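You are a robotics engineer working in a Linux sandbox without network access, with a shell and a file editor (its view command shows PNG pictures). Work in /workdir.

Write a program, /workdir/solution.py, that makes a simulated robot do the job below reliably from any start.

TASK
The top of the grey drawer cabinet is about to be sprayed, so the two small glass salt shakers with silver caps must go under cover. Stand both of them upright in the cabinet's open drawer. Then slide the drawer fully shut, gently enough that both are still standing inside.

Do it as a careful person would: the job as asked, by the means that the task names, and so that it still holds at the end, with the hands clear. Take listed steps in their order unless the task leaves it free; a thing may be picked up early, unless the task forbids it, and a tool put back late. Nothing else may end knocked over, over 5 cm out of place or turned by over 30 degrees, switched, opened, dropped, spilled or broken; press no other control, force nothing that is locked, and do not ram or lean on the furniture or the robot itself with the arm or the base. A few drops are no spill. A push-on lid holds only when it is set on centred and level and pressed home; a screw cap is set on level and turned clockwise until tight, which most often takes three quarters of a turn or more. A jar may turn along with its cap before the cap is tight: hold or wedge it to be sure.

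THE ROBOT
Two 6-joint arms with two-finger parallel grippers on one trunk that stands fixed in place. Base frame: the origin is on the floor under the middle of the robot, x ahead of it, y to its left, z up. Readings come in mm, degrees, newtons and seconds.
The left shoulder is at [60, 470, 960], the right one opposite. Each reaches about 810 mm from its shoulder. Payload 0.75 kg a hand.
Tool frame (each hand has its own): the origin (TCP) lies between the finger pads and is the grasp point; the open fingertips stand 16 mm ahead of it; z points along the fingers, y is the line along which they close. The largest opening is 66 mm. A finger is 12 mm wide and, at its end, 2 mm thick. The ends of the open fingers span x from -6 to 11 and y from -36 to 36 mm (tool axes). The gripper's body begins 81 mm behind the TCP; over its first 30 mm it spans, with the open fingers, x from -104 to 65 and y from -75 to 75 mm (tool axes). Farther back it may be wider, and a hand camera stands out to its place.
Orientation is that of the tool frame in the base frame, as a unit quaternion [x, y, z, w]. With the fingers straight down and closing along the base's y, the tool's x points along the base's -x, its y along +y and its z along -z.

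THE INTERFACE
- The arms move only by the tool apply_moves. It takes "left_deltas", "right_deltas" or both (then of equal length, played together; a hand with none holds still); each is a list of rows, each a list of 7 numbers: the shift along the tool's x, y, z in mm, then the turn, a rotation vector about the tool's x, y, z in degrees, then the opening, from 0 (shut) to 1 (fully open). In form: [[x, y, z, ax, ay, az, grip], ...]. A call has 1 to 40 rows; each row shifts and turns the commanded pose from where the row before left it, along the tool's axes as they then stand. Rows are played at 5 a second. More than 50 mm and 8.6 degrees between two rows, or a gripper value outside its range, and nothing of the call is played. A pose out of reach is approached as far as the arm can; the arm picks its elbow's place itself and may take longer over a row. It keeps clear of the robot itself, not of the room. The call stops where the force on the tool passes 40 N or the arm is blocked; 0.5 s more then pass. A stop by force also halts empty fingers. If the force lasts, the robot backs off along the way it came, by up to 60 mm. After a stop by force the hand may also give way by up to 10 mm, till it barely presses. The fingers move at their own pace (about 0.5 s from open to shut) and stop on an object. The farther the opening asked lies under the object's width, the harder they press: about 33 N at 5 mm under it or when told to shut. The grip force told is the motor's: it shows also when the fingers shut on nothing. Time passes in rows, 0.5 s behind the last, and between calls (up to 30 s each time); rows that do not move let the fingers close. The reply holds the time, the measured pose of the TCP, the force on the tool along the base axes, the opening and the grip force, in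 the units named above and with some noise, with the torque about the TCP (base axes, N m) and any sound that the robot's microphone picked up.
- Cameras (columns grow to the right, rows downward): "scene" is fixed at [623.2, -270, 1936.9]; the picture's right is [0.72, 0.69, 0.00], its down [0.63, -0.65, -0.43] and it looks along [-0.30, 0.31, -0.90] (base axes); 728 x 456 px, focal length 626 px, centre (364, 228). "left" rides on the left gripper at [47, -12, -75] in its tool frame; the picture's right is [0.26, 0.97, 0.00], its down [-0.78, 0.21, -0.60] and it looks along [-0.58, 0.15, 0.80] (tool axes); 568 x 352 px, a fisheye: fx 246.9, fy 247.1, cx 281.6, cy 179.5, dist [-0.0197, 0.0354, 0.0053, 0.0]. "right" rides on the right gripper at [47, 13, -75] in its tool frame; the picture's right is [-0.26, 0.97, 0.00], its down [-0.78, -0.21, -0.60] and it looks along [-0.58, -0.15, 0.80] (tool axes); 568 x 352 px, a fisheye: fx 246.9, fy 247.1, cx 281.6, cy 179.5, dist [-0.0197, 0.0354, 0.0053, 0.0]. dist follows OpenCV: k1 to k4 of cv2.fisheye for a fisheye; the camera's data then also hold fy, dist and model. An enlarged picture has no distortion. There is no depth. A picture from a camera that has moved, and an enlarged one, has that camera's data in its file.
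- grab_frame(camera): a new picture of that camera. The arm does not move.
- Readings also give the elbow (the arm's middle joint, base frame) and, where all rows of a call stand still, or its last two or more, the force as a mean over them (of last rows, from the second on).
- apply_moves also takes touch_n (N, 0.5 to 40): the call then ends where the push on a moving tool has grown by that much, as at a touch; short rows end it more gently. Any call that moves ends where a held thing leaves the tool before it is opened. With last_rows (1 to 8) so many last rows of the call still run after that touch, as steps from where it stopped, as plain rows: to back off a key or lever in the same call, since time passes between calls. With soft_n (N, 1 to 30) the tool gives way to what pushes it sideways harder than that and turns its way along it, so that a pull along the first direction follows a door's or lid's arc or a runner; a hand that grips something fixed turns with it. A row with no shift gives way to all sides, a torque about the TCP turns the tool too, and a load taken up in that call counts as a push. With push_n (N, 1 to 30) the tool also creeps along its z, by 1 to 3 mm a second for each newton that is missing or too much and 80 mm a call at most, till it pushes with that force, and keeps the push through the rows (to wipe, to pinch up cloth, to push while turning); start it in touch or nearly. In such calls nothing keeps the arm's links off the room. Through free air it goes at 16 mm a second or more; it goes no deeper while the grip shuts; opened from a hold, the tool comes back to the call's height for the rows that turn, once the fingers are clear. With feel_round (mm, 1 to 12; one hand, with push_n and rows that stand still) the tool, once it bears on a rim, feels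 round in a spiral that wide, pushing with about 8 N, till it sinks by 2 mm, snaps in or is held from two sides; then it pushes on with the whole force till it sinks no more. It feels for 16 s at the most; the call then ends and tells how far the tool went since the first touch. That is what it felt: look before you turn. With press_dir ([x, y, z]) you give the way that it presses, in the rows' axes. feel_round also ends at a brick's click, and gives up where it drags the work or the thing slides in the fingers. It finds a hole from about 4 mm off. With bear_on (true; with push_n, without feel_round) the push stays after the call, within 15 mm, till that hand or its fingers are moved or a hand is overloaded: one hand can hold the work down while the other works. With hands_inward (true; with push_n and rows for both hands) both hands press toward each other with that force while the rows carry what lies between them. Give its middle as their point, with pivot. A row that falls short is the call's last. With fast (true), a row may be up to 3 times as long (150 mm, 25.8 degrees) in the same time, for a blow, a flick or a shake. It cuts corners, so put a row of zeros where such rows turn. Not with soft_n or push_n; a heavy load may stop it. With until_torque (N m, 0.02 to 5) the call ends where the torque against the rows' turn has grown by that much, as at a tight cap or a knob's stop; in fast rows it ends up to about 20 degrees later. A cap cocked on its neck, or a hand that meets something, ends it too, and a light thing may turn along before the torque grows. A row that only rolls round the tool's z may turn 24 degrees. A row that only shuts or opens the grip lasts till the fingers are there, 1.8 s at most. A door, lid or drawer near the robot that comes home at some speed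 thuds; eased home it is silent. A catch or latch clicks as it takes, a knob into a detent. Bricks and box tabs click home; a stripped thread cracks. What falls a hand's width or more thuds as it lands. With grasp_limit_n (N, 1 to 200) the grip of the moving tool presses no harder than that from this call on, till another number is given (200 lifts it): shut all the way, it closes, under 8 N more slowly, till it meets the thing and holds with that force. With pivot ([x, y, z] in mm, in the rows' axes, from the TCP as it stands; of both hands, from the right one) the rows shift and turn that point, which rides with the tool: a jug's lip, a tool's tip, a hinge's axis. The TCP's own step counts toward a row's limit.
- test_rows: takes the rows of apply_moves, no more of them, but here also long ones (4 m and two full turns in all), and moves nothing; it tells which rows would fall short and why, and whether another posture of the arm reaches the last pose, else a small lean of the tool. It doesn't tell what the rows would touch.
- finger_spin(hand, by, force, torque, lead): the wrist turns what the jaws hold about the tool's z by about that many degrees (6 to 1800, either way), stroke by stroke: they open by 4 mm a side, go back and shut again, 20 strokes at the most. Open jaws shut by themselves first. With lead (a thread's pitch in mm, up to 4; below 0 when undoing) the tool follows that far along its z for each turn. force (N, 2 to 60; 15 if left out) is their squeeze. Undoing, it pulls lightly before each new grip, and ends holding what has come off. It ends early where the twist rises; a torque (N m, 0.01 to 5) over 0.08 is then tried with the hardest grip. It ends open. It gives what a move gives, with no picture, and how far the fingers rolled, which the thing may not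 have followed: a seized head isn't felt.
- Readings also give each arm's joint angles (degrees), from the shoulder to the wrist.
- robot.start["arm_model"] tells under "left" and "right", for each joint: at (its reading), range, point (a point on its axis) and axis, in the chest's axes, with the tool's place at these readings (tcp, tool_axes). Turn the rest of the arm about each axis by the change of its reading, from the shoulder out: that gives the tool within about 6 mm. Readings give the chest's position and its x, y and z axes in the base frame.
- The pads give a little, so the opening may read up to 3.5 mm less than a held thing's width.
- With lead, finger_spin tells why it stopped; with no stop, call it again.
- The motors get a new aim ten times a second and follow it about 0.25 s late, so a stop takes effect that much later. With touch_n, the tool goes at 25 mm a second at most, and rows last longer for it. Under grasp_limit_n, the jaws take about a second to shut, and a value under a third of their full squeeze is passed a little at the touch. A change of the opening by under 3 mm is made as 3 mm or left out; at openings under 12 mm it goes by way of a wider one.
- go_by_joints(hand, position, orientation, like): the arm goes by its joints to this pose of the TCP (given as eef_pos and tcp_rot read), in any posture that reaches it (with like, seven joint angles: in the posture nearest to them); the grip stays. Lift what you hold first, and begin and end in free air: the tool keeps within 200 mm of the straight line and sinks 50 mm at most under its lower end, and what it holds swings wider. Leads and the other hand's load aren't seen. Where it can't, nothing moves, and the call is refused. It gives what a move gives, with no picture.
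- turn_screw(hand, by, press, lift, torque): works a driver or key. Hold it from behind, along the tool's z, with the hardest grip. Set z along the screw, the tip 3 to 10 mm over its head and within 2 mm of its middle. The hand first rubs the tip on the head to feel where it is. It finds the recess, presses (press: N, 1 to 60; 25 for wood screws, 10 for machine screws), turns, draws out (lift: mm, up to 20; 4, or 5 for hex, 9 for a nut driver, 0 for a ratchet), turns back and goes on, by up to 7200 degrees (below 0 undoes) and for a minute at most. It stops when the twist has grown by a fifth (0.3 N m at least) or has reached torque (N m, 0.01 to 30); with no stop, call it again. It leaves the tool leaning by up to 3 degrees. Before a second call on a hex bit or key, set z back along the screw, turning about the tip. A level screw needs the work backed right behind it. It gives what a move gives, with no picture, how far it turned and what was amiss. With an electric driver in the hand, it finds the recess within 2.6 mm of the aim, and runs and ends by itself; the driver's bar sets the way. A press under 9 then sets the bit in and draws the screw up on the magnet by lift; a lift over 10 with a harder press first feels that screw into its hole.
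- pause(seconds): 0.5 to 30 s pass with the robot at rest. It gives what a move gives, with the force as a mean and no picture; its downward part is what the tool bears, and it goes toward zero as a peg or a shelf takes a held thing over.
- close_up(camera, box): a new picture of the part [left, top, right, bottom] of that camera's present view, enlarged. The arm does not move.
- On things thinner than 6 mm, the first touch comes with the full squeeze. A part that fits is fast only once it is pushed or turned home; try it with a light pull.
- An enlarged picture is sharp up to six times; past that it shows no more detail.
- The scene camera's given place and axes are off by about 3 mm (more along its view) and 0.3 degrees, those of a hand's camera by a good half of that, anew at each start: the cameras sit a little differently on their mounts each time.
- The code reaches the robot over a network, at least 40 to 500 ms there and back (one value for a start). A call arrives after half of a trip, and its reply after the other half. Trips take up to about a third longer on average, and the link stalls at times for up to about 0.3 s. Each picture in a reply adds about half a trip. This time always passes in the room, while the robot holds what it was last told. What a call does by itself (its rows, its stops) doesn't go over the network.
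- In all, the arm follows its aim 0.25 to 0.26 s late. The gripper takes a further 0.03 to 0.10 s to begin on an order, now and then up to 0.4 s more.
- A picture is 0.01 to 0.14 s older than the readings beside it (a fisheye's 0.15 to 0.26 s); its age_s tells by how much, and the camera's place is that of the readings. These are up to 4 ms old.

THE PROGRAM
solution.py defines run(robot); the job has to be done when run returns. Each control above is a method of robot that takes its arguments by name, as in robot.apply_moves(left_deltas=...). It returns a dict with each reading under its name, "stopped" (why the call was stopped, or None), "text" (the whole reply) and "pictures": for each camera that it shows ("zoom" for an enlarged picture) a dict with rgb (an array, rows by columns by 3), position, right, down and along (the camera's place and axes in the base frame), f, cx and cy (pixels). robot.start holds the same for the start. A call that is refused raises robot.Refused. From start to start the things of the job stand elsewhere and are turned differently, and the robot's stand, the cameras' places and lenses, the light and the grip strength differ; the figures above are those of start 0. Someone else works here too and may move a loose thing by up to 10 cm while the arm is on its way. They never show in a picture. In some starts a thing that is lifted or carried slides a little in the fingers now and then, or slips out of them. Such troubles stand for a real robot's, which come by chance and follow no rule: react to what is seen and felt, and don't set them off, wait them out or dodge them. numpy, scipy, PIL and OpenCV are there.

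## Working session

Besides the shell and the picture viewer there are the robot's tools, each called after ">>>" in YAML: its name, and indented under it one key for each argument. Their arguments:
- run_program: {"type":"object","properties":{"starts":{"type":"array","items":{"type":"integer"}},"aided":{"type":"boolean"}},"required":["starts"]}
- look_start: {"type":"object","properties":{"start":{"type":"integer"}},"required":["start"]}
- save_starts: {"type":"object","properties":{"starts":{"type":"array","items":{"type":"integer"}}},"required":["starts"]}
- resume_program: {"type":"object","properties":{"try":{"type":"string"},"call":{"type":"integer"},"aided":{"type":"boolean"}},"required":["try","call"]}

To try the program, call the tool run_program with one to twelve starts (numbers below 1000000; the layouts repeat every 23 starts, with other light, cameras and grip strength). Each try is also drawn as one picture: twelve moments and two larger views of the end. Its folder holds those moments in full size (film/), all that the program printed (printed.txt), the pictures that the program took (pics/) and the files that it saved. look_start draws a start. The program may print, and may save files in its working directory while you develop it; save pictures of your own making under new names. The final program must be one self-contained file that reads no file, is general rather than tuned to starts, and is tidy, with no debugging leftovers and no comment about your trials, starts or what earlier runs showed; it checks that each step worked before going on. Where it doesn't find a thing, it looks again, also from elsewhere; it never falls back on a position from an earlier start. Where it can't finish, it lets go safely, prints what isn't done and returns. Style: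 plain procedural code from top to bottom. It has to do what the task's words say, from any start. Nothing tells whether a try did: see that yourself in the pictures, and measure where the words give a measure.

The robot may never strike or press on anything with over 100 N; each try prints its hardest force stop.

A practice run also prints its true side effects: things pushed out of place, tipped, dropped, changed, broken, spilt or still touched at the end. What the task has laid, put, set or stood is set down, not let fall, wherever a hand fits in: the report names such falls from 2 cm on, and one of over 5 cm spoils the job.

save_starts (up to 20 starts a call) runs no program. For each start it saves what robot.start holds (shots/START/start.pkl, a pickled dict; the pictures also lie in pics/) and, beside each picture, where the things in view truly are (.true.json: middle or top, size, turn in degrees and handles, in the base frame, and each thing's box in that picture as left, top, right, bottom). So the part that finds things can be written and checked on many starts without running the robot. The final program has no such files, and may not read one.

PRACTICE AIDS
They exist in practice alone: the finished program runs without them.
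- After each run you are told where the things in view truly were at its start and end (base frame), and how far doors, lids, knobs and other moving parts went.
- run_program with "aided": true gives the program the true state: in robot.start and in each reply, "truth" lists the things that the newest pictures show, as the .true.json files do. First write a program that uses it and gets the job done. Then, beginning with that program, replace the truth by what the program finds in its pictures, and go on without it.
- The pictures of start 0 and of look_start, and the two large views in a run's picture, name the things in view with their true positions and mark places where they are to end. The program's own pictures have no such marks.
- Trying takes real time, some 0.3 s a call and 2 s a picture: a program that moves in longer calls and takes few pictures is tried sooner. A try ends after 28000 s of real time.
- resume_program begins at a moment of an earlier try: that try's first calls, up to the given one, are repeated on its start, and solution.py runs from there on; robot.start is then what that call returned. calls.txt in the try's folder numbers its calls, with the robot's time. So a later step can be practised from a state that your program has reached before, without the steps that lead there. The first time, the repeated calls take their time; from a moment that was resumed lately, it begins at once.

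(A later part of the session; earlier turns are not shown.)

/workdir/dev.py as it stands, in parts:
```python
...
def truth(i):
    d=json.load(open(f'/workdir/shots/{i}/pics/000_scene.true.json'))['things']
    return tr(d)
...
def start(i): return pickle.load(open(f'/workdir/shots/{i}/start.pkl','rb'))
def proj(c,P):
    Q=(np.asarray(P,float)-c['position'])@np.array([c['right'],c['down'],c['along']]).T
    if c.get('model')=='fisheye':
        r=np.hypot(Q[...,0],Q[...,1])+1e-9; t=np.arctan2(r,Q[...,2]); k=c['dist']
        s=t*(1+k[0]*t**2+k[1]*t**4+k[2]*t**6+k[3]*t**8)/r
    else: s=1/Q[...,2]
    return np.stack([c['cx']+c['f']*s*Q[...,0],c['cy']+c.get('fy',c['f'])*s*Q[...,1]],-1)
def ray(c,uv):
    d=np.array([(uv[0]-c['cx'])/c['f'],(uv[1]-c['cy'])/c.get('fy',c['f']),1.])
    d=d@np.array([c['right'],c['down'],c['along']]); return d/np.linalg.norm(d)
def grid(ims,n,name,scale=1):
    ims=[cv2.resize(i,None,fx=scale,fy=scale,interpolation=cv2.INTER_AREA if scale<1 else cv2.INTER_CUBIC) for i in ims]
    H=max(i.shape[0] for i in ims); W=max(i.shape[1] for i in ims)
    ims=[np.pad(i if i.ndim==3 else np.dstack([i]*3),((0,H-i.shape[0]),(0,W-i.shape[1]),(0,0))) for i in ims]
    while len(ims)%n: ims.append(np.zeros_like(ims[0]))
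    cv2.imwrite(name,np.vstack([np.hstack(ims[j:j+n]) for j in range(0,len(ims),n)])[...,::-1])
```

View /workdir/v/a.png

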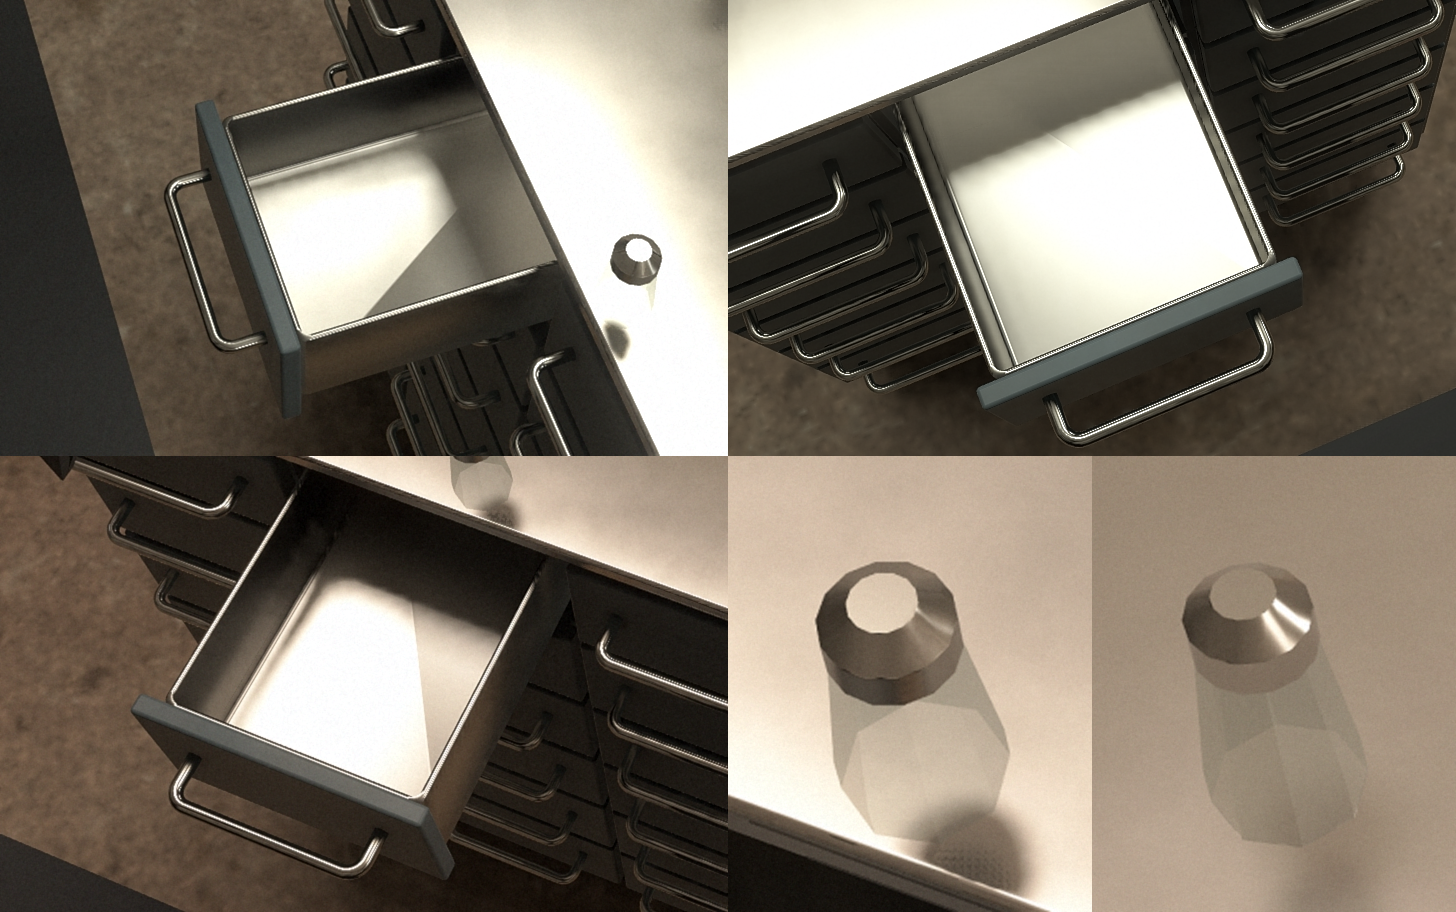

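```bash
cd /workdir; cat > tri.py <<'EOF'
from dev import *
from scipy.optimize import least_squares
cams={}
for i in (1,8,21): cams[i]=pickle.load(open(f'runs/004_start{i}/log.pkl','rb'))[0]['pictures']['zoom']
cams[0]=pickle.load(open(f'runs/003_start0/log.pkl','rb'))[1]['pictures']['zoom']
obs={'plo':{0:(374,32),1:(196,104),8:(253,405),21:(133,254)},
'pli':{0:(383,41),1:(213,101),8:(249,386),21:(141,240)},
'pro':{0:(166,222),1:(280,353),8:(574,275),21:(421,369)},
'pri':{0:(177,237),1:(300,349),8:(567,257),21:(431,351)},
'rl':{0:(378,68),1:(226,119),8:(272,373),21:(171,241)},
'rr':{0:(196,241),1:(300,339),8:(547,258),21:(424,343)},
'fl':{0:(371,123),},
'pb':{1:(285,417),21:(447,423)},
'hl':{0:(302,60),1:(165,185),8:(340,444),21:(172,345)},
}
for k,o in obs.items():
    if len(o)<2: continue
    def f(x):
        return np.concatenate([proj(cams[i],truth(i)[0]+truth(i)[1]@x)-uv for i,uv in o.items()])
    s=least_squares(f,[50,0,830.]); print(k,s.x.round(1),s.fun.round(0))
# top of cabinet at z=900
for i,pts in {0:[(562,168),(305,437),(712,279)],8:[(435,586-456),(112,712-456),(62,571-456)],6:[(527,363),(671,285),(473,40)],13:[(1080-728,410),(1238-728,40),(1416-728,110)],14:[(499,562-456),(332,877-456),(659,628-456)]}.items():
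    c=start(i)['pictures']['scene']; h,R,_=truth(i)
    for uv in pts:
        d=ray(c,uv); p=c['position']+d*(900-c['position'][2])/d[2]; print(i,((p-h)@R).round())
for i,pts in {0:[(487,58),(270,232),(0,440)],8:[(136,881-456),(692,643-456)],10:[(168,1153-912),(73,1318-912)],11:[(1270-728,1153-912),(1324-728,1340-912)],6:[(219,143),(32,217)],7:[(779-728,247),(1318-728,108)]}.items():
    c=start(i)['pictures']['scene']
    for uv in pts:
        d=ray(c,uv); print(i,[(c['position']+d*(z-c['position'][2])/d[2]).round() for z in (830,880)])
EOF
python3 tri.py
```

```text
plo [ 34.  100.8 869.6] [-3. -0.  5. -4. -1.  6.  4. -0.]
pli [ 44.8  98.8 872.2] [-3. -0.  3. -4. -1.  6.  6. -1.]
pro [  32.1 -107.7  871.2] [-3.  0.  4. -5. -1.  3.  2.  2.]
pri [  45.1 -108.5  869.9] [-1. -1.  3. -4. -1.  2.  4.  3.]
rl [ 51.7  85.4 861.5] [-4. -2.  5. -3. -4.  2.  4.  3.]
rr [ 51.2 -97.5 856.9] [-2. -3.  7. -3. -1.  3.  3.  3.]
pb [  33.5 -103.2  749.5] [ 2. -3.  1.  3.]
hl [ -2.3  64.8 828.2] [-3. -1.  6. -3. -1.  5.  3.  0.]
0 [229. 338. 900.]
0 [ 230. -345.  900.]
0 [555. 336. 900.]
8 [ 232. -347.  900.]
8 [237. 320. 900.]
8 [557. 331. 900.]
6 [ 232. -348.  900.]
6 [ 551. -352.  900.]
6 [556. 334. 900.]
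13 [ 231. -345.  900.]
13 [226. 335. 900.]
13 [551. 339. 900.]
14 [247. 333. 900.]
14 [ 244. -346.  900.]
14 [570. 333. 900.]
0 [array([168., 601., 830.]), array([188., 562., 880.])]
0 [array([135., -27., 830.]), array([157., -38., 880.])]
0 [array([  93., -603.,  830.]), array([ 117., -588.,  880.])]
8 [array([176., 595., 830.]), array([173., 575., 880.])]
8 [array([ 171., -606.,  830.]), array([ 168., -570.,  880.])]
10 [array([169., 608., 830.]), array([168., 584., 880.])]
10 [array([-249.,  606.,  830.]), array([-231.,  581.,  880.])]
11 [array([ 175., -613.,  830.]), array([ 166., -592.,  880.])]
11 [array([-239., -606.,  830.]), array([-229., -586.,  880.])]
6 [array([178., 592., 830.]), array([174., 554., 880.])]
6 [array([-236.,  599.,  830.]), array([-222.,  561.,  880.])]
7 [array([ 171., -604.,  830.]), array([ 199., -579.,  880.])]
7 [array([171., 595., 830.]), array([199., 560., 880.])]
```

```bash
cd /workdir; cat > solution.py <<'EOF'
import numpy as np, pickle
from scipy.spatial.transform import Rotation as Rot

def proj(c,P):
    Q=(np.asarray(P,float)-c['position'])@np.array([c['right'],c['down'],c['along']]).T
    s=1/Q[...,2]
    return np.stack([c['cx']+c['f']*s*Q[...,0],c['cy']+c.get('fy',c['f'])*s*Q[...,1]],-1)
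def pose(r, h):
    return np.array(r[h+'_eef_pos'], float), Rot.from_quat(r[h+'_tcp_rot']).as_matrix()

def rows_to(p0, R0, p1, R1, grip, step=30, ang=6):
    rv = Rot.from_matrix(R0.T@R1).as_rotvec()
    n = int(max(1, np.ceil(np.linalg.norm(p1-p0)/step), np.ceil(np.degrees(np.linalg.norm(rv))/ang)))
    rows=[]; R=R0
    for i in range(n):
        rows.append([*(R.T@(p1-p0)/n), *np.degrees(rv/n), grip])
        R = R@Rot.from_rotvec(rv/n).as_matrix()
    return [[float(v) for v in r] for r in rows]
def frame(az,tilt,roll=0):
    return (Rot.from_euler('z',az,degrees=True)*Rot.from_euler('y',180-tilt,degrees=True)*Rot.from_euler('z',roll,degrees=True)).as_matrix()
def run(robot):
    log=[]
    r = robot.start
    c=r['pictures']['scene']
    p,R=pose(r,'left')
    def show(tag):
        q,Q = pose(r,'left')
        print(tag,p, (q-p).round(1), np.degrees(Rot.from_matrix(Q@R.T).as_rotvec()).round(1), r['t'], r['left_contact_force'], r['left_joint angles'], r['stopped'])
    tgt=np.array([640.,130,1130])
    for RR,g in ((frame(-30,85),1),(frame(-30,85),0.55),(frame(-30,85,90),0.55),(frame(-30,85,-90),0)):
        r = robot.apply_moves(left_deltas=rows_to(p,R,tgt,RR,g)); p,R=tgt,RR; show('')
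        uv=proj(c,p-R[:,2]*70)
        log.append(robot.close_up(camera='scene', box=[int(uv[0]-110),int(uv[1]-110),int(uv[0]+110),int(uv[1]+110)]))
        log.append(r)
    for tgt,RR in (([560,130,1060],frame(-35,35)),([560,130,1062],frame(-35,35)),([560,130,1064],frame(-35,35)),([560,130,1066],frame(-35,35)),([560,130,1076],frame(-35,35)),([560,130,1074],frame(-35,35)),([560,130,1072],frame(-35,35)),([560,130,1062],frame(-35,35)),([560,132,1062],frame(-35,35)),([560,134,1062],frame(-35,35)),([560,139,1062],frame(-35,35)),([560,134,1062],frame(-35,35)),([560,129,1062],frame(-35,35)),([560,129,1062],frame(-35,35)),([560,129,1062],frame(-35,35))):
        tgt=np.array(tgt,float)
        r = robot.apply_moves(left_deltas=rows_to(p,R,tgt,RR,1)); p,R=tgt,RR; show('')
    print(r['text'])
    pickle.dump(log,open('log.pkl','wb'))
EOF
```

```text
(no output)
```

>>> run_program:
  starts: [13]
  aided: true

```text
start 13: the program ran to its end; ended at 28 s after 23 calls; force stops 0; side effects: none; picture: runs/005_start13/film.png
truly, at the start (base frame, mm): salt shaker middle [506.0, 39.0, 936.0], turned 31.0 degrees; tart tins drawer inside top [432.0, 250.0, 764.0], turned -90.0 degrees; salt shaker middle [644.0, 229.0, 936.0], turned 0.0 degrees; tart tins drawer middle [378.0, 250.0, 796.0], slid to 200.0 (shut 0.0, open 228.0); tart tin middle [619.0, 447.0, 910.0], turned -91.0 degrees; nozzles drawer middle [578.0, 469.0, 796.0], slid to 0.0 (shut 0.0, open 228.0)
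truly, at the end (base frame, mm): salt shaker middle [506.0, 39.0, 936.0], turned 31.0 degrees; tart tins drawer inside top [432.0, 250.0, 764.0], turned -90.0 degrees; salt shaker middle [644.0, 229.0, 936.0], turned 0.0 degrees; tart tins drawer middle [378.0, 250.0, 796.0], slid to 200.0 (shut 0.0, open 228.0); sponge middle [640.0, 70.0, 916.0]; descaler spray bottle middle [740.0, -30.0, 1028.0], turned 90.0 degrees; dariole molds drawer middle [578.0, 31.0, 796.0], slid to 0.0 (shut 0.0, open 228.0); dariole mold middle [554.0, 74.0, 791.0], turned 26.0 degrees; tart tin middle [619.0, 447.0, 910.0], turned -91.0 degrees; clipboard middle [970.0, 110.0, 909.0], turned -5.0 degrees
truly, parts that move: tart tins drawer slides from 0 (shut) to 228 (open) mm: 200 at the start, 200 to 200 on the way, 200 at the end; nozzles drawer slides from 0 (shut) to 228 (open) mm: 0 at the start, 0 to 0 on the way, 0 at the end; dariole molds drawer slides from 0 (shut) to 228 (open) mm: 0 at the start, 0 to 0 on the way, 0 at the end; napkin rings drawer slides from 0 (shut) to 228 (open) mm: 0 at the start, 0 to 0 on the way, 0 at the end
 23.2 58.5] [-83.4  12.6  56.7] 17.9 [6.4, -8.5, -0.1] [30.1, 18.5, 0.0, 82.9, -45.9, 2.0, 136.9] None
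 [ 560.  130. 1066.] [56.6 24.  53.8] [-83.1  12.6  56.9] 18.8 [7.3, -10.9, -0.8] [30.0, 18.5, 0.0, 83.2, -46.0, 1.8, 136.9] None
 [ 560.  130. 1076.] [54.6 30.5 36.3] [-82.4  12.9  57.4] 19.5 [12.9, -13.9, -3.4] [29.4, 17.8, 0.0, 85.2, -44.9, 1.1, 135.8] None
 [ 560.  130. 1074.] [54.3 30.6 38.3] [-82.4  12.9  57.4] 20.5 [8.3, -7.2, -2.9] [29.4, 17.8, 0.0, 85.2, -45.3, 1.1, 136.2] None
 [ 560.  130. 1072.] [54.3 30.7 40.5] [-82.4  12.9  57.4] 21.3 [5.4, -4.5, -3.8] [29.4, 17.8, 0.0, 85.3, -45.1, 1.0, 135.9] None
 [ 560.  130. 1062.] [53.7 25.  62.1] [-83.4  12.7  56.5] 22.1 [-10.6, 11.6, 0.8] [30.0, 17.7, 0.0, 83.8, -45.9, 1.6, 136.9] None
 [ 560.  132. 1062.] [54.1 22.5 64.6] [-83.7  12.5  56.5] 22.9 [-5.4, 5.8, 2.2] [30.0, 17.8, 0.0, 83.4, -46.8, 1.8, 137.9] None
 [ 560.  134. 1062.] [53.9 20.2 64.4] [-83.6  12.7  56.5] 23.7 [-3.1, 3.1, 0.8] [30.1, 17.8, 0.0, 83.4, -48.0, 1.8, 139.0] None
 [ 560.  139. 1062.] [53.1 15.3 60.3] [-83.4  12.8  56.8] 24.7 [4.8, -5.2, 1.0] [30.2, 17.8, 0.0, 83.9, -53.0, 1.8, 144.2] None
 [ 560.  134. 1062.] [53.  20.  60.5] [-83.4  12.6  56.7] 25.6 [-8.7, 7.0, 3.6] [30.3, 17.8, 0.0, 83.9, -57.8, 1.9, 148.8] None
 [ 560.  129. 1062.] [54.  24.5 64.2] [-83.6  12.4  56.3] 26.4 [-11.7, 10.3, 4.2] [30.2, 17.9, 0.0, 83.4, -56.3, 1.8, 147.2] None
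 [ 560.  129. 1062.] [54.4 24.9 64.5] [-83.8  12.4  56.4] 27.2 [-10.4, 9.7, 3.6] [30.2, 17.9, 0.0, 83.3, -55.6, 1.8, 146.7] None
 [ 560.  129. 1062.] [54.4 24.7 64.9] [-83.8  12.4  56.4] 28.0 [-10.4, 8.6, 3.7] [30.2, 17.9, 0.0, 83.3, -55.6, 1.8, 146.7] None
t: 28.0
left_eef_pos: [614.4, 153.7, 1126.9]
left_tcp_rot: [-0.402, 0.667, -0.542, 0.317]
left_contact_force: [-10.4, 8.6, 3.7]
left_mean force: [-10.47, 8.91, 3.55]
left_ft_torque: [0.13, -0.02, 0.12]
left_grip_width: 66.1
left_gripper_force: 0.0
left_joint angles: [30.2, 17.9, 0.0, 83.3, -55.6, 1.8, 146.7]
left_elbow: [189.0, 395.0, 1227.1]
right_eef_pos: [396.5, -469.6, 1036.7]
right_tcp_rot: [0.001, 1.0, -0.001, -0.003]
right_contact_force: [-0.3, -0.3, 1.3]
right_mean force: [0.32, -0.12, 0.29]
right_ft_torque: [-0.01, 0.07, 0.03]
right_grip_width: 66.1
right_gripper_force: 0.2
right_joint angles: [0.1, -4.0, 0.0, 99.1, -0.1, 85.2, 0.2]
right_elbow: [99.1, -470.1, 1263.0]
left joints allow a turn about the tool's z of: [330.0, -80.0]
chest position: [-0.2, 0.0, 960.1]
chest axes: [[1.0, 0.0, 0.0], [0.0, 1.0, 0.0], [0.0, 0.0, 1.0]]
```

```bash
cd /workdir; head -6 runs/005_start13/printed.txt; python3 -c "
from dev import *
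from scipy.spatial.transform import Rotation as Rot
L=pickle.load(open('runs/005_start13/log.pkl','rb'))
ims=[]
for k in range(0,8,2):
    c=L[k]['pictures']['zoom']; r=L[k+1]
    p=np.array(r['left_eef_pos']);R=Rot.from_quat(r['left_tcp_rot']).as_matrix()
    v=R.T@(c['position']-p); print(v/np.linalg.norm(v))
    ax=1 if abs(v[0])>abs(v[1]) else 0
    zs,us=np.meshgrid(np.arange(-230,50,.4),np.arange(-125,125,.4))
    P=p+zs[...,None]*R[:,2]+us[...,None]*R[:,ax]
    uv=proj(c,P).astype('f')
    im=cv2.remap(c['rgb'],uv[...,0],uv[...,1],cv2.INTER_LINEAR)
    im=(255*(im/255.)**.55).astype('u1')
    for z in range(-220,41,20):
        for u in range(-120,121,20): cv2.circle(im,(int((z+230)/.4),int((u+125)/.4)),2 if (u or z) else 5,(255,0,0) if u and z else (0,0,255),-1)
    ims.append(im)
grid(ims,2,'v/a.png')
"
```

```text
 [ 640.  130. 1130.] [-23.9  25.4  -1.7] [2.4 7.4 2. ] 3.8 [-9.3, 8.3, 2.9] [30.1, 18.0, 0.0, 82.6, -40.2, 2.8, 42.1] None
 [ 640.  130. 1130.] [-23.9  24.5  -1.7] [2.5 7.2 1.9] 5.0 [-8.8, 11.0, 0.6] [30.1, 18.0, 0.0, 82.6, -42.8, 2.6, 44.5] None
 [ 640.  130. 1130.] [-22.9  23.2  -0.8] [2.2 6.7 2.2] 8.7 [-7.8, 6.4, 3.2] [30.3, 18.3, 0.0, 82.4, -63.0, 2.6, -25.1] None
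 [ 640.  130. 1130.] [-22.8  22.4  -2. ] [2.3 7.3 2. ] 15.5 [-5.9, 6.3, 1.3] [30.3, 18.4, 0.0, 82.1, -44.9, 2.8, 136.9] None
 [ 560.  130. 1060.] [57.6 22.5 68.6] [-83.9  12.2  56.8] 16.4 [1.9, -4.3, 1.5] [30.3, 18.5, 0.0, 82.0, -46.8, 2.7, 138.0] None
 [ 560.  130. 1062.] [56.9 22.4 64.5] [-83.7  12.4  56.9] 17.2 [4.3, -8.7, 0.7] [30.3, 18.5, 0.0, 82.3, -46.6, 2.6, 137.8] None
[-0.90953232 -0.28167292 -0.30563268]
[-0.91083127 -0.27832988 -0.30482597]
[-0.27808691  0.91332807 -0.29748866]
[ 0.28096902 -0.90944564 -0.30653716]
```

View /workdir/v/a.png

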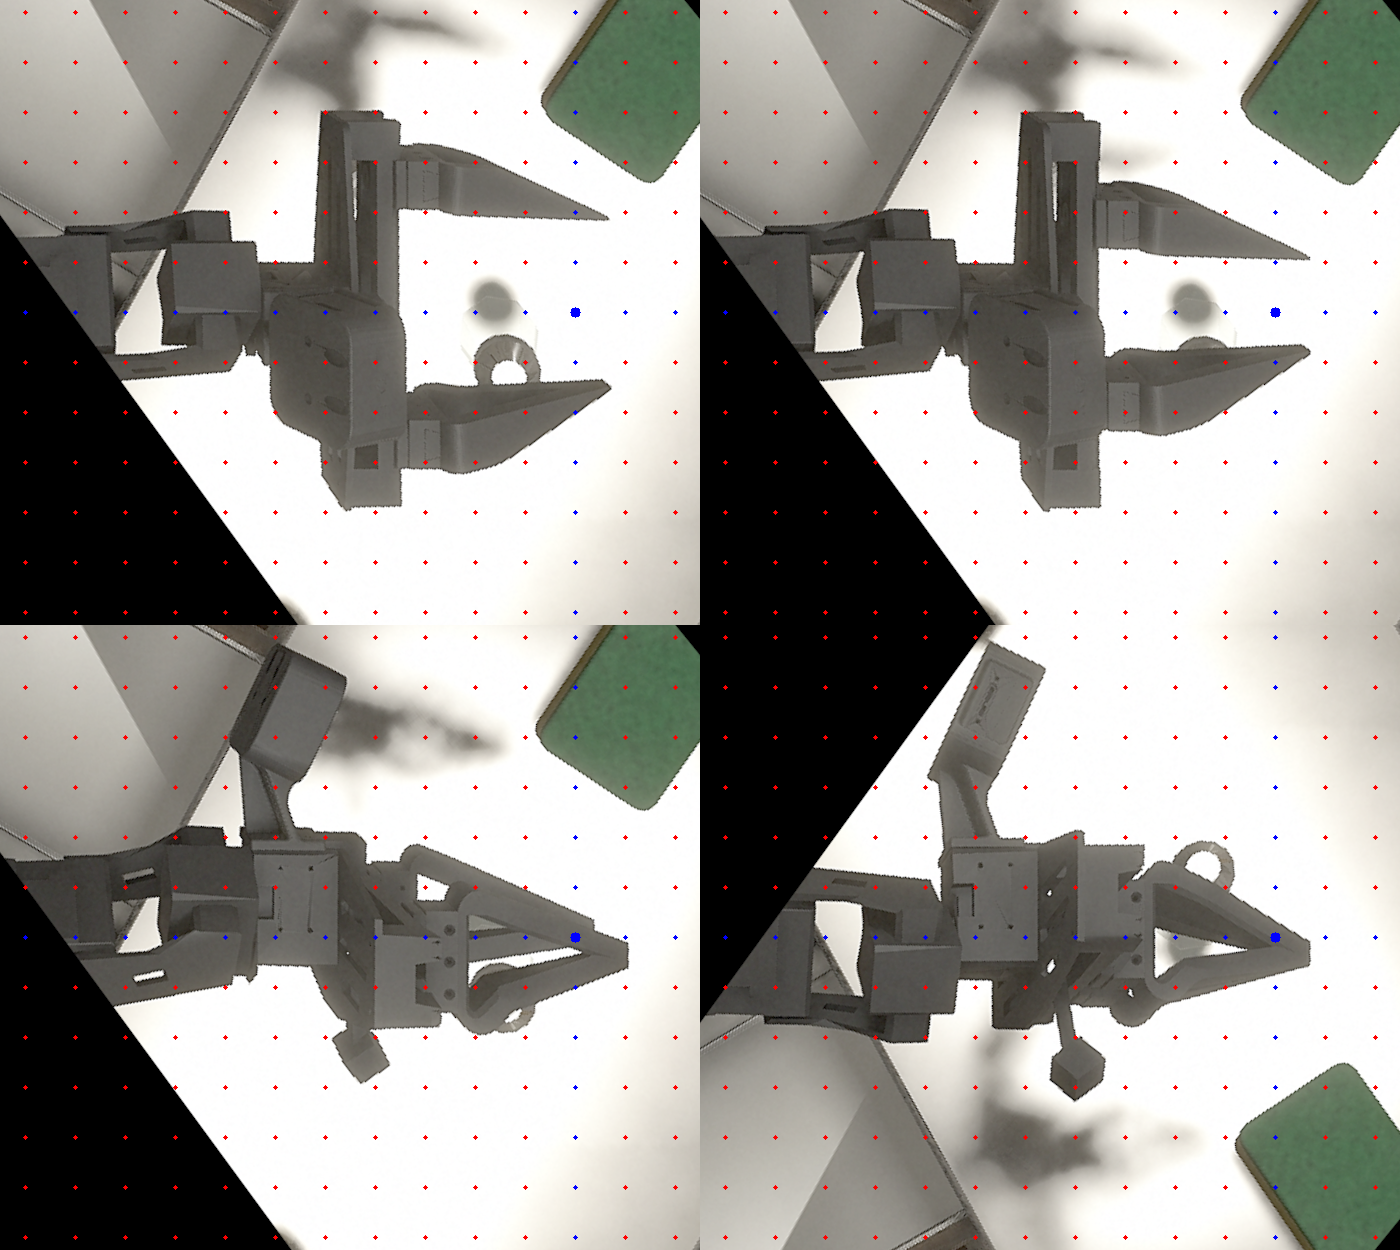

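```bash
cd /workdir; cat > kin.py <<'EOF'
import numpy as np
from scipy.spatial.transform import Rotation as Rot
SH={'left':np.array([60,470,960.]),'right':np.array([60,-470,960.])}
UP,FORE,HAND,BEND=305.94,300.,200.,11.31
def rz(a): return Rot.from_euler('z',a,degrees=True).as_matrix()
def ry(a): return Rot.from_euler('y',a,degrees=True).as_matrix()
def frame(az,tilt,roll=0): return rz(az)@ry(180-tilt)@rz(roll)
def ik(h,p,R):
    w=p-HAND*R[:,2]-SH[h]; d=np.linalg.norm(w)
    az=np.degrees(np.arctan2(w[1],w[0]))
    c=np.clip((UP**2+d*d-FORE**2)/(2*UP*d),-1,1)
    up=np.degrees(np.arccos(w[2]/d)-np.arccos(c))
    fo=up+np.degrees(np.arccos(np.clip((d*d-UP**2-FORE**2)/(2*UP*FORE),-1,1)))
    M=(rz(az)@ry(fo)).T@R
    a,b,g=Rot.from_matrix(M).as_euler('ZYZ',degrees=True)
    return np.array([az,up,fo,a,b,g]),d
def fk(h,q):
    R=rz(q[0])@ry(q[2])@rz(q[3])@ry(q[4])@rz(q[5])
    return SH[h]+rz(q[0])@(UP*ry(q[1])[:,2]+FORE*ry(q[2])[:,2])+HAND*R[:,2],R
def pose(r, h):
    return np.array(r[h+'_eef_pos'], float), Rot.from_quat(r[h+'_tcp_rot']).as_matrix()
def rows_to(p0, R0, p1, R1, grip, step=30, ang=6):
    rv = Rot.from_matrix(R0.T@R1).as_rotvec()
    n = int(max(1, np.ceil(np.linalg.norm(p1-p0)/step), np.ceil(np.degrees(np.linalg.norm(rv))/ang)))
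    rows=[]; R=R0
    for i in range(n):
        rows.append([*(R.T@(p1-p0)/n), *np.degrees(rv/n), grip])
        R = R@Rot.from_rotvec(rv/n).as_matrix()
    return [[float(v) for v in r] for r in rows]
EOF
python3 -c "
from dev import *; from kin import *
for i in (0,4,5):
  s=start(i)
  for h in ('left','right'): print(ik(h,*pose(s,h))[0].round(1),s[h+'_joint angles'])
L=pickle.load(open('runs/005_start13/log.pkl','rb'))
for s in L[1::2]: print(ik('left',*pose(s,'left'))[0].round(1),s['left_joint angles'])
"
(cat kin.py; cat <<'EOF'
import pickle
def run(robot):
    r = robot.start
    p,R=pose(r,'left')
    def show(tag):
        q,Q = pose(r,'left')
        print(tag,p, (q-p).round(1), np.degrees(Rot.from_matrix(Q@R.T).as_rotvec()).round(1), r['t'], r['left_contact_force'], r['stopped'])
    F=frame(-35,35)
    for tgt,n in (([560,130,1060],0),([560,130,1060],0),([560,130,1062],0),([560,130,1064],0),([560,130,1066],0),([560,130,1076],0),([560,130,1074],0),([560,130,1072],0),([560,130,1062],0),([560,132,1062],0),([560,134,1062],0),([560,139,1062],0),([560,134,1062],0),([560,129,1062],0),([560,129,1062],5),([500,129,1062],0),([560,129,1062],0),([560,69,1062],3),([560,129,1062],3),([560,129,1122],3),([560,129,1062],3)):
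        tgt=np.array(tgt,float)
        r = robot.apply_moves(left_deltas=rows_to(p,R,tgt,F,1)+[[0,0,0,0,0,0,1]]*n); p,R=tgt,F; show('')
EOF
) > solution.py
```

```text
[-5.96e+01  1.99e+01  7.76e+01 -1.00e-01  1.03e+02 -5.95e+01] [59.6, 8.7, 0.0, 68.9, 0.1, 103.0, 59.5]
[-35.8  13.9  86.4  -0.   95.8 -35.8] [-35.7, 2.7, 0.0, 83.8, 0.0, 95.7, -35.7]
[-6.240e+01  4.130e+01  7.760e+01 -1.000e-01  1.032e+02 -6.210e+01] [62.4, 30.0, 0.0, 47.7, 0.0, 103.1, 62.2]
[ 3.660e+01  1.100e+00  7.770e+01 -1.000e-01  1.028e+02  3.660e+01] [36.6, -10.1, 0.0, 87.9, -0.1, 102.7, 36.5]
[-0.   7.3 95.2  0.1 85.4 -0.2] [0.1, -3.9, 0.0, 99.1, -0.1, 85.4, 0.2]
[ 1.400e+01 -1.200e+01  7.280e+01 -1.000e-01  1.076e+02  1.400e+01] [14.0, -23.3, 0.0, 96.1, -0.1, 107.5, 14.0]
[-30.1  29.1 100.6  42.8   2.7 -44.7] [30.1, 18.0, 0.0, 82.6, -40.2, 2.8, 42.1]
[-30.1  29.2 100.6  42.4   2.6 -44.1] [30.1, 18.0, 0.0, 82.6, -42.8, 2.6, 44.5]
[-30.3  29.5 100.7  62.8   2.6  25.4] [30.3, 18.3, 0.0, 82.4, -63.0, 2.6, -25.1]
[ -30.3   29.6  100.5   45.8    2.9 -137.8] [30.3, 18.4, 0.0, 82.1, -44.9, 2.8, 136.9]
```

>>> run_program:
  starts: [13]
  aided: true

```text
start 13: the program ran to its end; ended at 23 s after 21 calls; force stops 0; side effects: none; picture: runs/006_start13/film.png
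truly, at the start (base frame, mm): salt shaker middle [506.0, 39.0, 936.0], turned 31.0 degrees; tart tins drawer inside top [432.0, 250.0, 764.0], turned -90.0 degrees; salt shaker middle [644.0, 229.0, 936.0], turned 0.0 degrees; tart tins drawer middle [378.0, 250.0, 796.0], slid to 200.0 (shut 0.0, open 228.0); tart tin middle [619.0, 447.0, 910.0], turned -91.0 degrees; nozzles drawer middle [578.0, 469.0, 796.0], slid to 0.0 (shut 0.0, open 228.0)
truly, at the end (base frame, mm): salt shaker middle [506.0, 39.0, 936.0], turned 31.0 degrees; tart tins drawer inside top [432.0, 250.0, 764.0], turned -90.0 degrees; salt shaker middle [644.0, 229.0, 936.0], turned 0.0 degrees; tart tins drawer middle [378.0, 250.0, 796.0], slid to 200.0 (shut 0.0, open 228.0); sponge middle [640.0, 70.0, 916.0]; descaler spray bottle middle [740.0, -30.0, 1028.0], turned 90.0 degrees; dariole mold middle [554.0, 74.0, 791.0], turned 26.0 degrees; dariole molds drawer middle [578.0, 31.0, 796.0], slid to 0.0 (shut 0.0, open 228.0); tart tin middle [619.0, 447.0, 910.0], turned -91.0 degrees; egg cups drawer middle [578.0, 31.0, 675.0], slid to 0.0 (shut 0.0, open 228.0); napkin rings drawer middle [578.0, 250.0, 675.0], slid to 0.0 (shut 0.0, open 228.0); nozzles drawer middle [578.0, 469.0, 796.0], slid to 0.0 (shut 0.0, open 228.0); clipboard middle [970.0, 110.0, 909.0], turned -5.0 degrees
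truly, parts that move: tart tins drawer slides from 0 (shut) to 228 (open) mm: 200 at the start, 200 to 200 on the way, 200 at the end; nozzles drawer slides from 0 (shut) to 228 (open) mm: 0 at the start, 0 to 0 on the way, 0 at the end; dariole molds drawer slides from 0 (shut) to 228 (open) mm: 0 at the start, 0 to 0 on the way, 0 at the end; egg cups drawer slides from 0 (shut) to 228 (open) mm: 0 at the start, 0 to 0 on the way, 0 at the end; napkin rings drawer slides from 0 (shut) to 228 (open) mm: 0 at the start, 0 to 0 on the way, 0 at the end
 [ 560.  130. 1060.] [-3.   5.8 -3.5] [0.8 0.7 0.4] 3.0 [-19.1, 13.1, -6.5] None
 [ 560.  130. 1060.] [-2.1  5.1 -3.3] [0.6 0.6 0.4] 3.8 [-18.2, 13.5, -7.8] None
 [ 560.  130. 1062.] [-0.7  3.4 -2.2] [0.4 0.1 0.3] 4.6 [-20.7, 14.1, -10.0] None
 [ 560.  130. 1064.] [-0.3  2.8 -2.1] [0.4 0.1 0.3] 5.3 [-21.0, 13.5, -10.2] None
 [ 560.  130. 1066.] [-0.9  2.5 -2.4] [0.4 0.1 0.2] 6.1 [-20.2, 15.0, -11.2] None
 [ 560.  130. 1076.] [-1.   2.3 -3.4] [0.4 0.1 0.2] 6.9 [-21.9, 15.0, -11.1] None
 [ 560.  130. 1074.] [-1.   2.1 -2. ] [0.5 0.1 0.3] 7.7 [-17.8, 12.3, -8.2] None
 [ 560.  130. 1072.] [-0.2  1.5  0.6] [ 0.4 -0.   0.2] 8.5 [4.4, -1.7, 6.6] None
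 [ 560.  130. 1062.] [ 0.9  0.8 -0.1] [0.4 0.1 0.2] 9.3 [8.0, -5.4, 9.0] None
 [ 560.  132. 1062.] [ 0.4 -0.7 -3.5] [0.6 0.3 0.1] 10.1 [10.6, -7.6, 8.5] None
 [ 560.  134. 1062.] [ 0.5 -1.1 -7.2] [0.8 0.5 0.1] 10.9 [13.4, -9.4, 7.8] None
 [ 560.  139. 1062.] [  0.3  -2.6 -16.5] [1.4 1.2 0.1] 11.7 [19.4, -15.4, 7.8] None
 [ 560.  134. 1062.] [  0.3   1.  -14.4] [1.1 1.  0.1] 12.4 [-10.9, 7.9, -9.2] None
 [ 560.  129. 1062.] [ 0.5  2.6 -4.8] [0.6 0.3 0.1] 13.2 [-19.0, 12.1, -9.5] None
 [ 560.  129. 1062.] [ 0.3  1.9 -4.3] [0.6 0.2 0.1] 15.0 [-16.6, 11.9, -8.7] None
 [ 500.  129. 1062.] [  4.7  -2.9 -16.2] [1.6 1.2 0.1] 16.0 [17.7, -12.9, 5.4] None
 [ 560.  129. 1062.] [-1.2  1.6 -4.2] [0.6 0.1 0.2] 17.0 [-20.0, 12.2, -10.0] None
 [ 560.   69. 1062.] [ 3.1  1.5 -5. ] [0.6 0.1 0.2] 18.6 [-25.0, 21.6, -12.6] None
 [ 560.  129. 1062.] [  3.2  -3.6 -21.8] [1.7 1.6 0.1] 20.2 [24.4, -16.5, 7.5] None
 [ 560.  129. 1122.] [-0.2 -0.6 -3.3] [ 0.5 -0.1  0.1] 21.8 [-25.1, 18.2, -15.4] None
 [ 560.  129. 1062.] [  2.7  -2.4 -20.6] [1.5 1.6 0.2] 23.4 [23.7, -16.9, 7.9] None
```

```bash
cd /workdir; (cat kin.py; cat <<'EOF'
import pickle
def run(robot):
    r = robot.start
    dr=[t for t in r['truth'] if t['name']=='tart tins drawer'][0]
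    h='left' if dr['centre'][1]>0 else 'right'
    s=1 if h=='left' else -1
    p,R=pose(r,h)
    rng=np.random.default_rng(1)
    log=[]
    for base in ((np.array([540,s*150,1080.]),frame(-35*s,35)),(np.array([400,s*200,1000.]),frame(0,20))):
        r = robot.apply_moves(**{h+'_deltas':rows_to(p,R,*base,1)}); p,R=base
        q0=ik(h,p,R)[0]
        log.append((q0,ik(h,*pose(r,h))[0],r[h+'_joint angles'],r[h+'_contact_force']))
        q=q0.copy()
        for k in range(40):
            q=q+rng.normal(size=6)*rng.choice([.3,.7,2.])-0.2*(q-q0)
            p1,R1=fk(h,q)
            r = robot.apply_moves(**{h+'_deltas':rows_to(p,R,p1,R1,1,step=10,ang=2)+[[0,0,0,0,0,0,1]]}); p,R=p1,R1
            if r['stopped']: print(r['stopped'])
            log.append((q,ik(h,*pose(r,h))[0],r[h+'_joint angles'],r[h+'_contact_force']))
    pickle.dump(log,open('log.pkl','wb'))
EOF
) > solution.py
```

```text
(no output)
```

>>> run_program:
  starts: [13,31]
  aided: true

```text
start 13: the program ran to its end; ended at 99 s after 82 calls; force stops 0; side effects: none; picture: runs/007_start13/film.png
truly, at the start (base frame, mm): salt shaker middle [506.0, 39.0, 936.0], turned 31.0 degrees; tart tins drawer inside top [432.0, 250.0, 764.0], turned -90.0 degrees; salt shaker middle [644.0, 229.0, 936.0], turned 0.0 degrees; tart tins drawer middle [378.0, 250.0, 796.0], slid to 200.0 (shut 0.0, open 228.0); tart tin middle [619.0, 447.0, 910.0], turned -91.0 degrees; nozzles drawer middle [578.0, 469.0, 796.0], slid to 0.0 (shut 0.0, open 228.0)
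truly, at the end (base frame, mm): salt shaker middle [506.0, 39.0, 936.0], turned 31.0 degrees; tart tins drawer inside top [432.0, 250.0, 764.0], turned -90.0 degrees; salt shaker middle [644.0, 229.0, 936.0], turned 0.0 degrees; tart tins drawer middle [378.0, 250.0, 796.0], slid to 200.0 (shut 0.0, open 228.0); sponge middle [640.0, 70.0, 916.0]; dariole mold middle [554.0, 74.0, 791.0], turned 26.0 degrees; tart tin middle [619.0, 447.0, 910.0], turned -91.0 degrees; dariole molds drawer middle [578.0, 31.0, 796.0], slid to 0.0 (shut 0.0, open 228.0); nozzles drawer middle [578.0, 469.0, 796.0], slid to 0.0 (shut 0.0, open 228.0); napkin rings drawer middle [578.0, 250.0, 675.0], slid to 0.0 (shut 0.0, open 228.0); egg cups drawer middle [578.0, 31.0, 675.0], slid to 0.0 (shut 0.0, open 228.0); descaler spray bottle middle [740.0, -30.0, 1028.0], turned 90.0 degrees; pourers drawer middle [578.0, 469.0, 675.0], slid to 0.0 (shut 0.0, open 228.0)
truly, parts that move: tart tins drawer slides from 0 (shut) to 228 (open) mm: 200 at the start, 200 to 200 on the way, 200 at the end; nozzles drawer slides from 0 (shut) to 228 (open) mm: 0 at the start, 0 to 0 on the way, 0 at the end; dariole molds drawer slides from 0 (shut) to 228 (open) mm: 0 at the start, 0 to 0 on the way, 0 at the end; napkin rings drawer slides from 0 (shut) to 228 (open) mm: 0 at the start, 0 to 0 on the way, 0 at the end; egg cups drawer slides from 0 (shut) to 228 (open) mm: 0 at the start, 0 to 0 on the way, 0 at the end; pourers drawer slides from 0 (shut) to 228 (open) mm: 0 at the start, 0 to 0 on the way, 0 at the end

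start 31: the program ran to its end; ended at 119 s after 82 calls; force stops 0; side effects: none; picture: runs/007_start31/film.png
truly, at the start (base frame, mm): salt shaker middle [541.0, 180.0, 936.0], turned 23.0 degrees; tart tins drawer inside top [433.0, 200.0, 764.0], turned -90.0 degrees; salt shaker middle [585.0, 254.0, 936.0], turned 24.0 degrees; tart tins drawer middle [378.0, 200.0, 796.0], slid to 200.0 (shut 0.0, open 228.0); tart tin middle [620.0, 397.0, 910.0], turned -91.0 degrees; nozzles drawer middle [578.0, 419.0, 796.0], slid to 0.0 (shut 0.0, open 228.0); dariole mold middle [551.0, -63.0, 791.0], turned -75.0 degrees; dariole mold middle [554.0, 23.0, 791.0], turned 26.0 degrees; sponge middle [640.0, 20.0, 916.0]; dariole molds drawer middle [578.0, -19.0, 796.0], slid to 0.0 (shut 0.0, open 228.0)
truly, at the end (base frame, mm): salt shaker middle [541.0, 180.0, 936.0], turned 23.0 degrees; tart tins drawer inside top [433.0, 200.0, 764.0], turned -90.0 degrees; salt shaker middle [585.0, 254.0, 936.0], turned 24.0 degrees; tart tins drawer middle [378.0, 200.0, 796.0], slid to 200.0 (shut 0.0, open 228.0); tart tin middle [620.0, 397.0, 910.0], turned -91.0 degrees; nozzles drawer middle [578.0, 419.0, 796.0], slid to 0.0 (shut 0.0, open 228.0); sponge middle [640.0, 20.0, 916.0]; dariole mold middle [554.0, 23.0, 791.0], turned 26.0 degrees; dariole molds drawer middle [578.0, -19.0, 796.0], slid to 0.0 (shut 0.0, open 228.0); napkin rings drawer middle [578.0, 200.0, 675.0], slid to 0.0 (shut 0.0, open 228.0); dariole mold middle [551.0, -63.0, 791.0], turned -75.0 degrees; pourers drawer middle [578.0, 419.0, 675.0], slid to 0.0 (shut 0.0, open 228.0); egg cups drawer middle [578.0, -19.0, 675.0], slid to 0.0 (shut 0.0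, open 228.0)
truly, parts that move: tart tins drawer slides from 0 (shut) to 228 (open) mm: 200 at the start, 200 to 200 on the way, 200 at the end; nozzles drawer slides from 0 (shut) to 228 (open) mm: 0 at the start, 0 to 0 on the way, 0 at the end; dariole molds drawer slides from 0 (shut) to 228 (open) mm: 0 at the start, 0 to 0 on the way, 0 at the end; descaler spray trigger turns from 0 (shut) to 24 (open) degrees: -0 at the start, -0 to -0 on the way, -0 at the end; napkin rings drawer slides from 0 (shut) to 228 (open) mm: 0 at the start, 0 to 0 on the way, 0 at the end; egg cups drawer slides from 0 (shut) to 228 (open) mm: 0 at the start, 0 to 0 on the way, 0 at the end; pourers drawer slides from 0 (shut) to 228 (open) mm: 0 at the start, 0 to 0 on the way, 0 at the end
```

```bash
cd /workdir; python3 -c "import matplotlib; print(matplotlib.__version__)"; python3 -c "import torch" ; python3 -c "import sklearn"; python3 -c "
from dev import *
np.set_printoptions(suppress=True,linewidth=150)
ims=[]
for i in (13,31):
  L=pickle.load(open(f'runs/007_start{i}/log.pkl','rb'))
  c=np.array([l[0] for l in L]);m=np.array([l[1] for l in L])
  for j in range(6):
    im=np.full((200,700,3),255,'u1')
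    for seg in (slice(0,41),slice(41,82)):
        o=c[seg,j].mean()
        for v,col in ((c,(255,0,0)),(m,(0,0,255))):
            cv2.polylines(im,[np.stack([np.arange(82)[seg]*8.5,100-(v[seg,j]-o)*18],1).astype('i')],False,col,1,cv2.LINE_AA)
        e=(m-c)[seg,j]; print(i,j,e.min().round(2),e.max().round(2))
    ims.append(im)
grid([ims[k//2+6*(k%2)] for k in range(12)],2,'v/a.png')
"
```

```text
13 0 -0.45 0.29
13 0 -0.52 0.43
13 1 -0.58 2.12
13 1 -0.5 1.78
13 2 -0.79 1.79
13 2 -0.41 1.84
13 3 -0.18 0.92
13 3 -0.17 0.54
13 4 -0.4 1.13
13 4 -0.34 1.1
13 5 -0.53 0.47
13 5 -0.6 0.57
31 0 -0.49 0.19
31 0 -0.37 0.18
31 1 -0.67 2.57
31 1 -0.7 1.79
31 2 -0.85 1.89
31 2 -0.7 2.08
31 3 -0.09 0.83
31 3 -0.19 0.79
31 4 -0.43 1.18
31 4 -0.07 0.85
31 5 -0.51 0.25
31 5 -0.54 0.4Traceback (most recent call last):
  File "<string>", line 1, in <module>
    import matplotlib; print(matplotlib.__version__)
    ^^^^^^^^^^^^^^^^^
ModuleNotFoundError: No module named 'matplotlib'
Traceback (most recent call last):
  File "<string>", line 1, in <module>
    import torch
ModuleNotFoundError: No module named 'torch'
Traceback (most recent call last):
  File "<string>", line 1, in <module>
    import sklearn
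ModuleNotFoundError: No module named 'sklearn'
```

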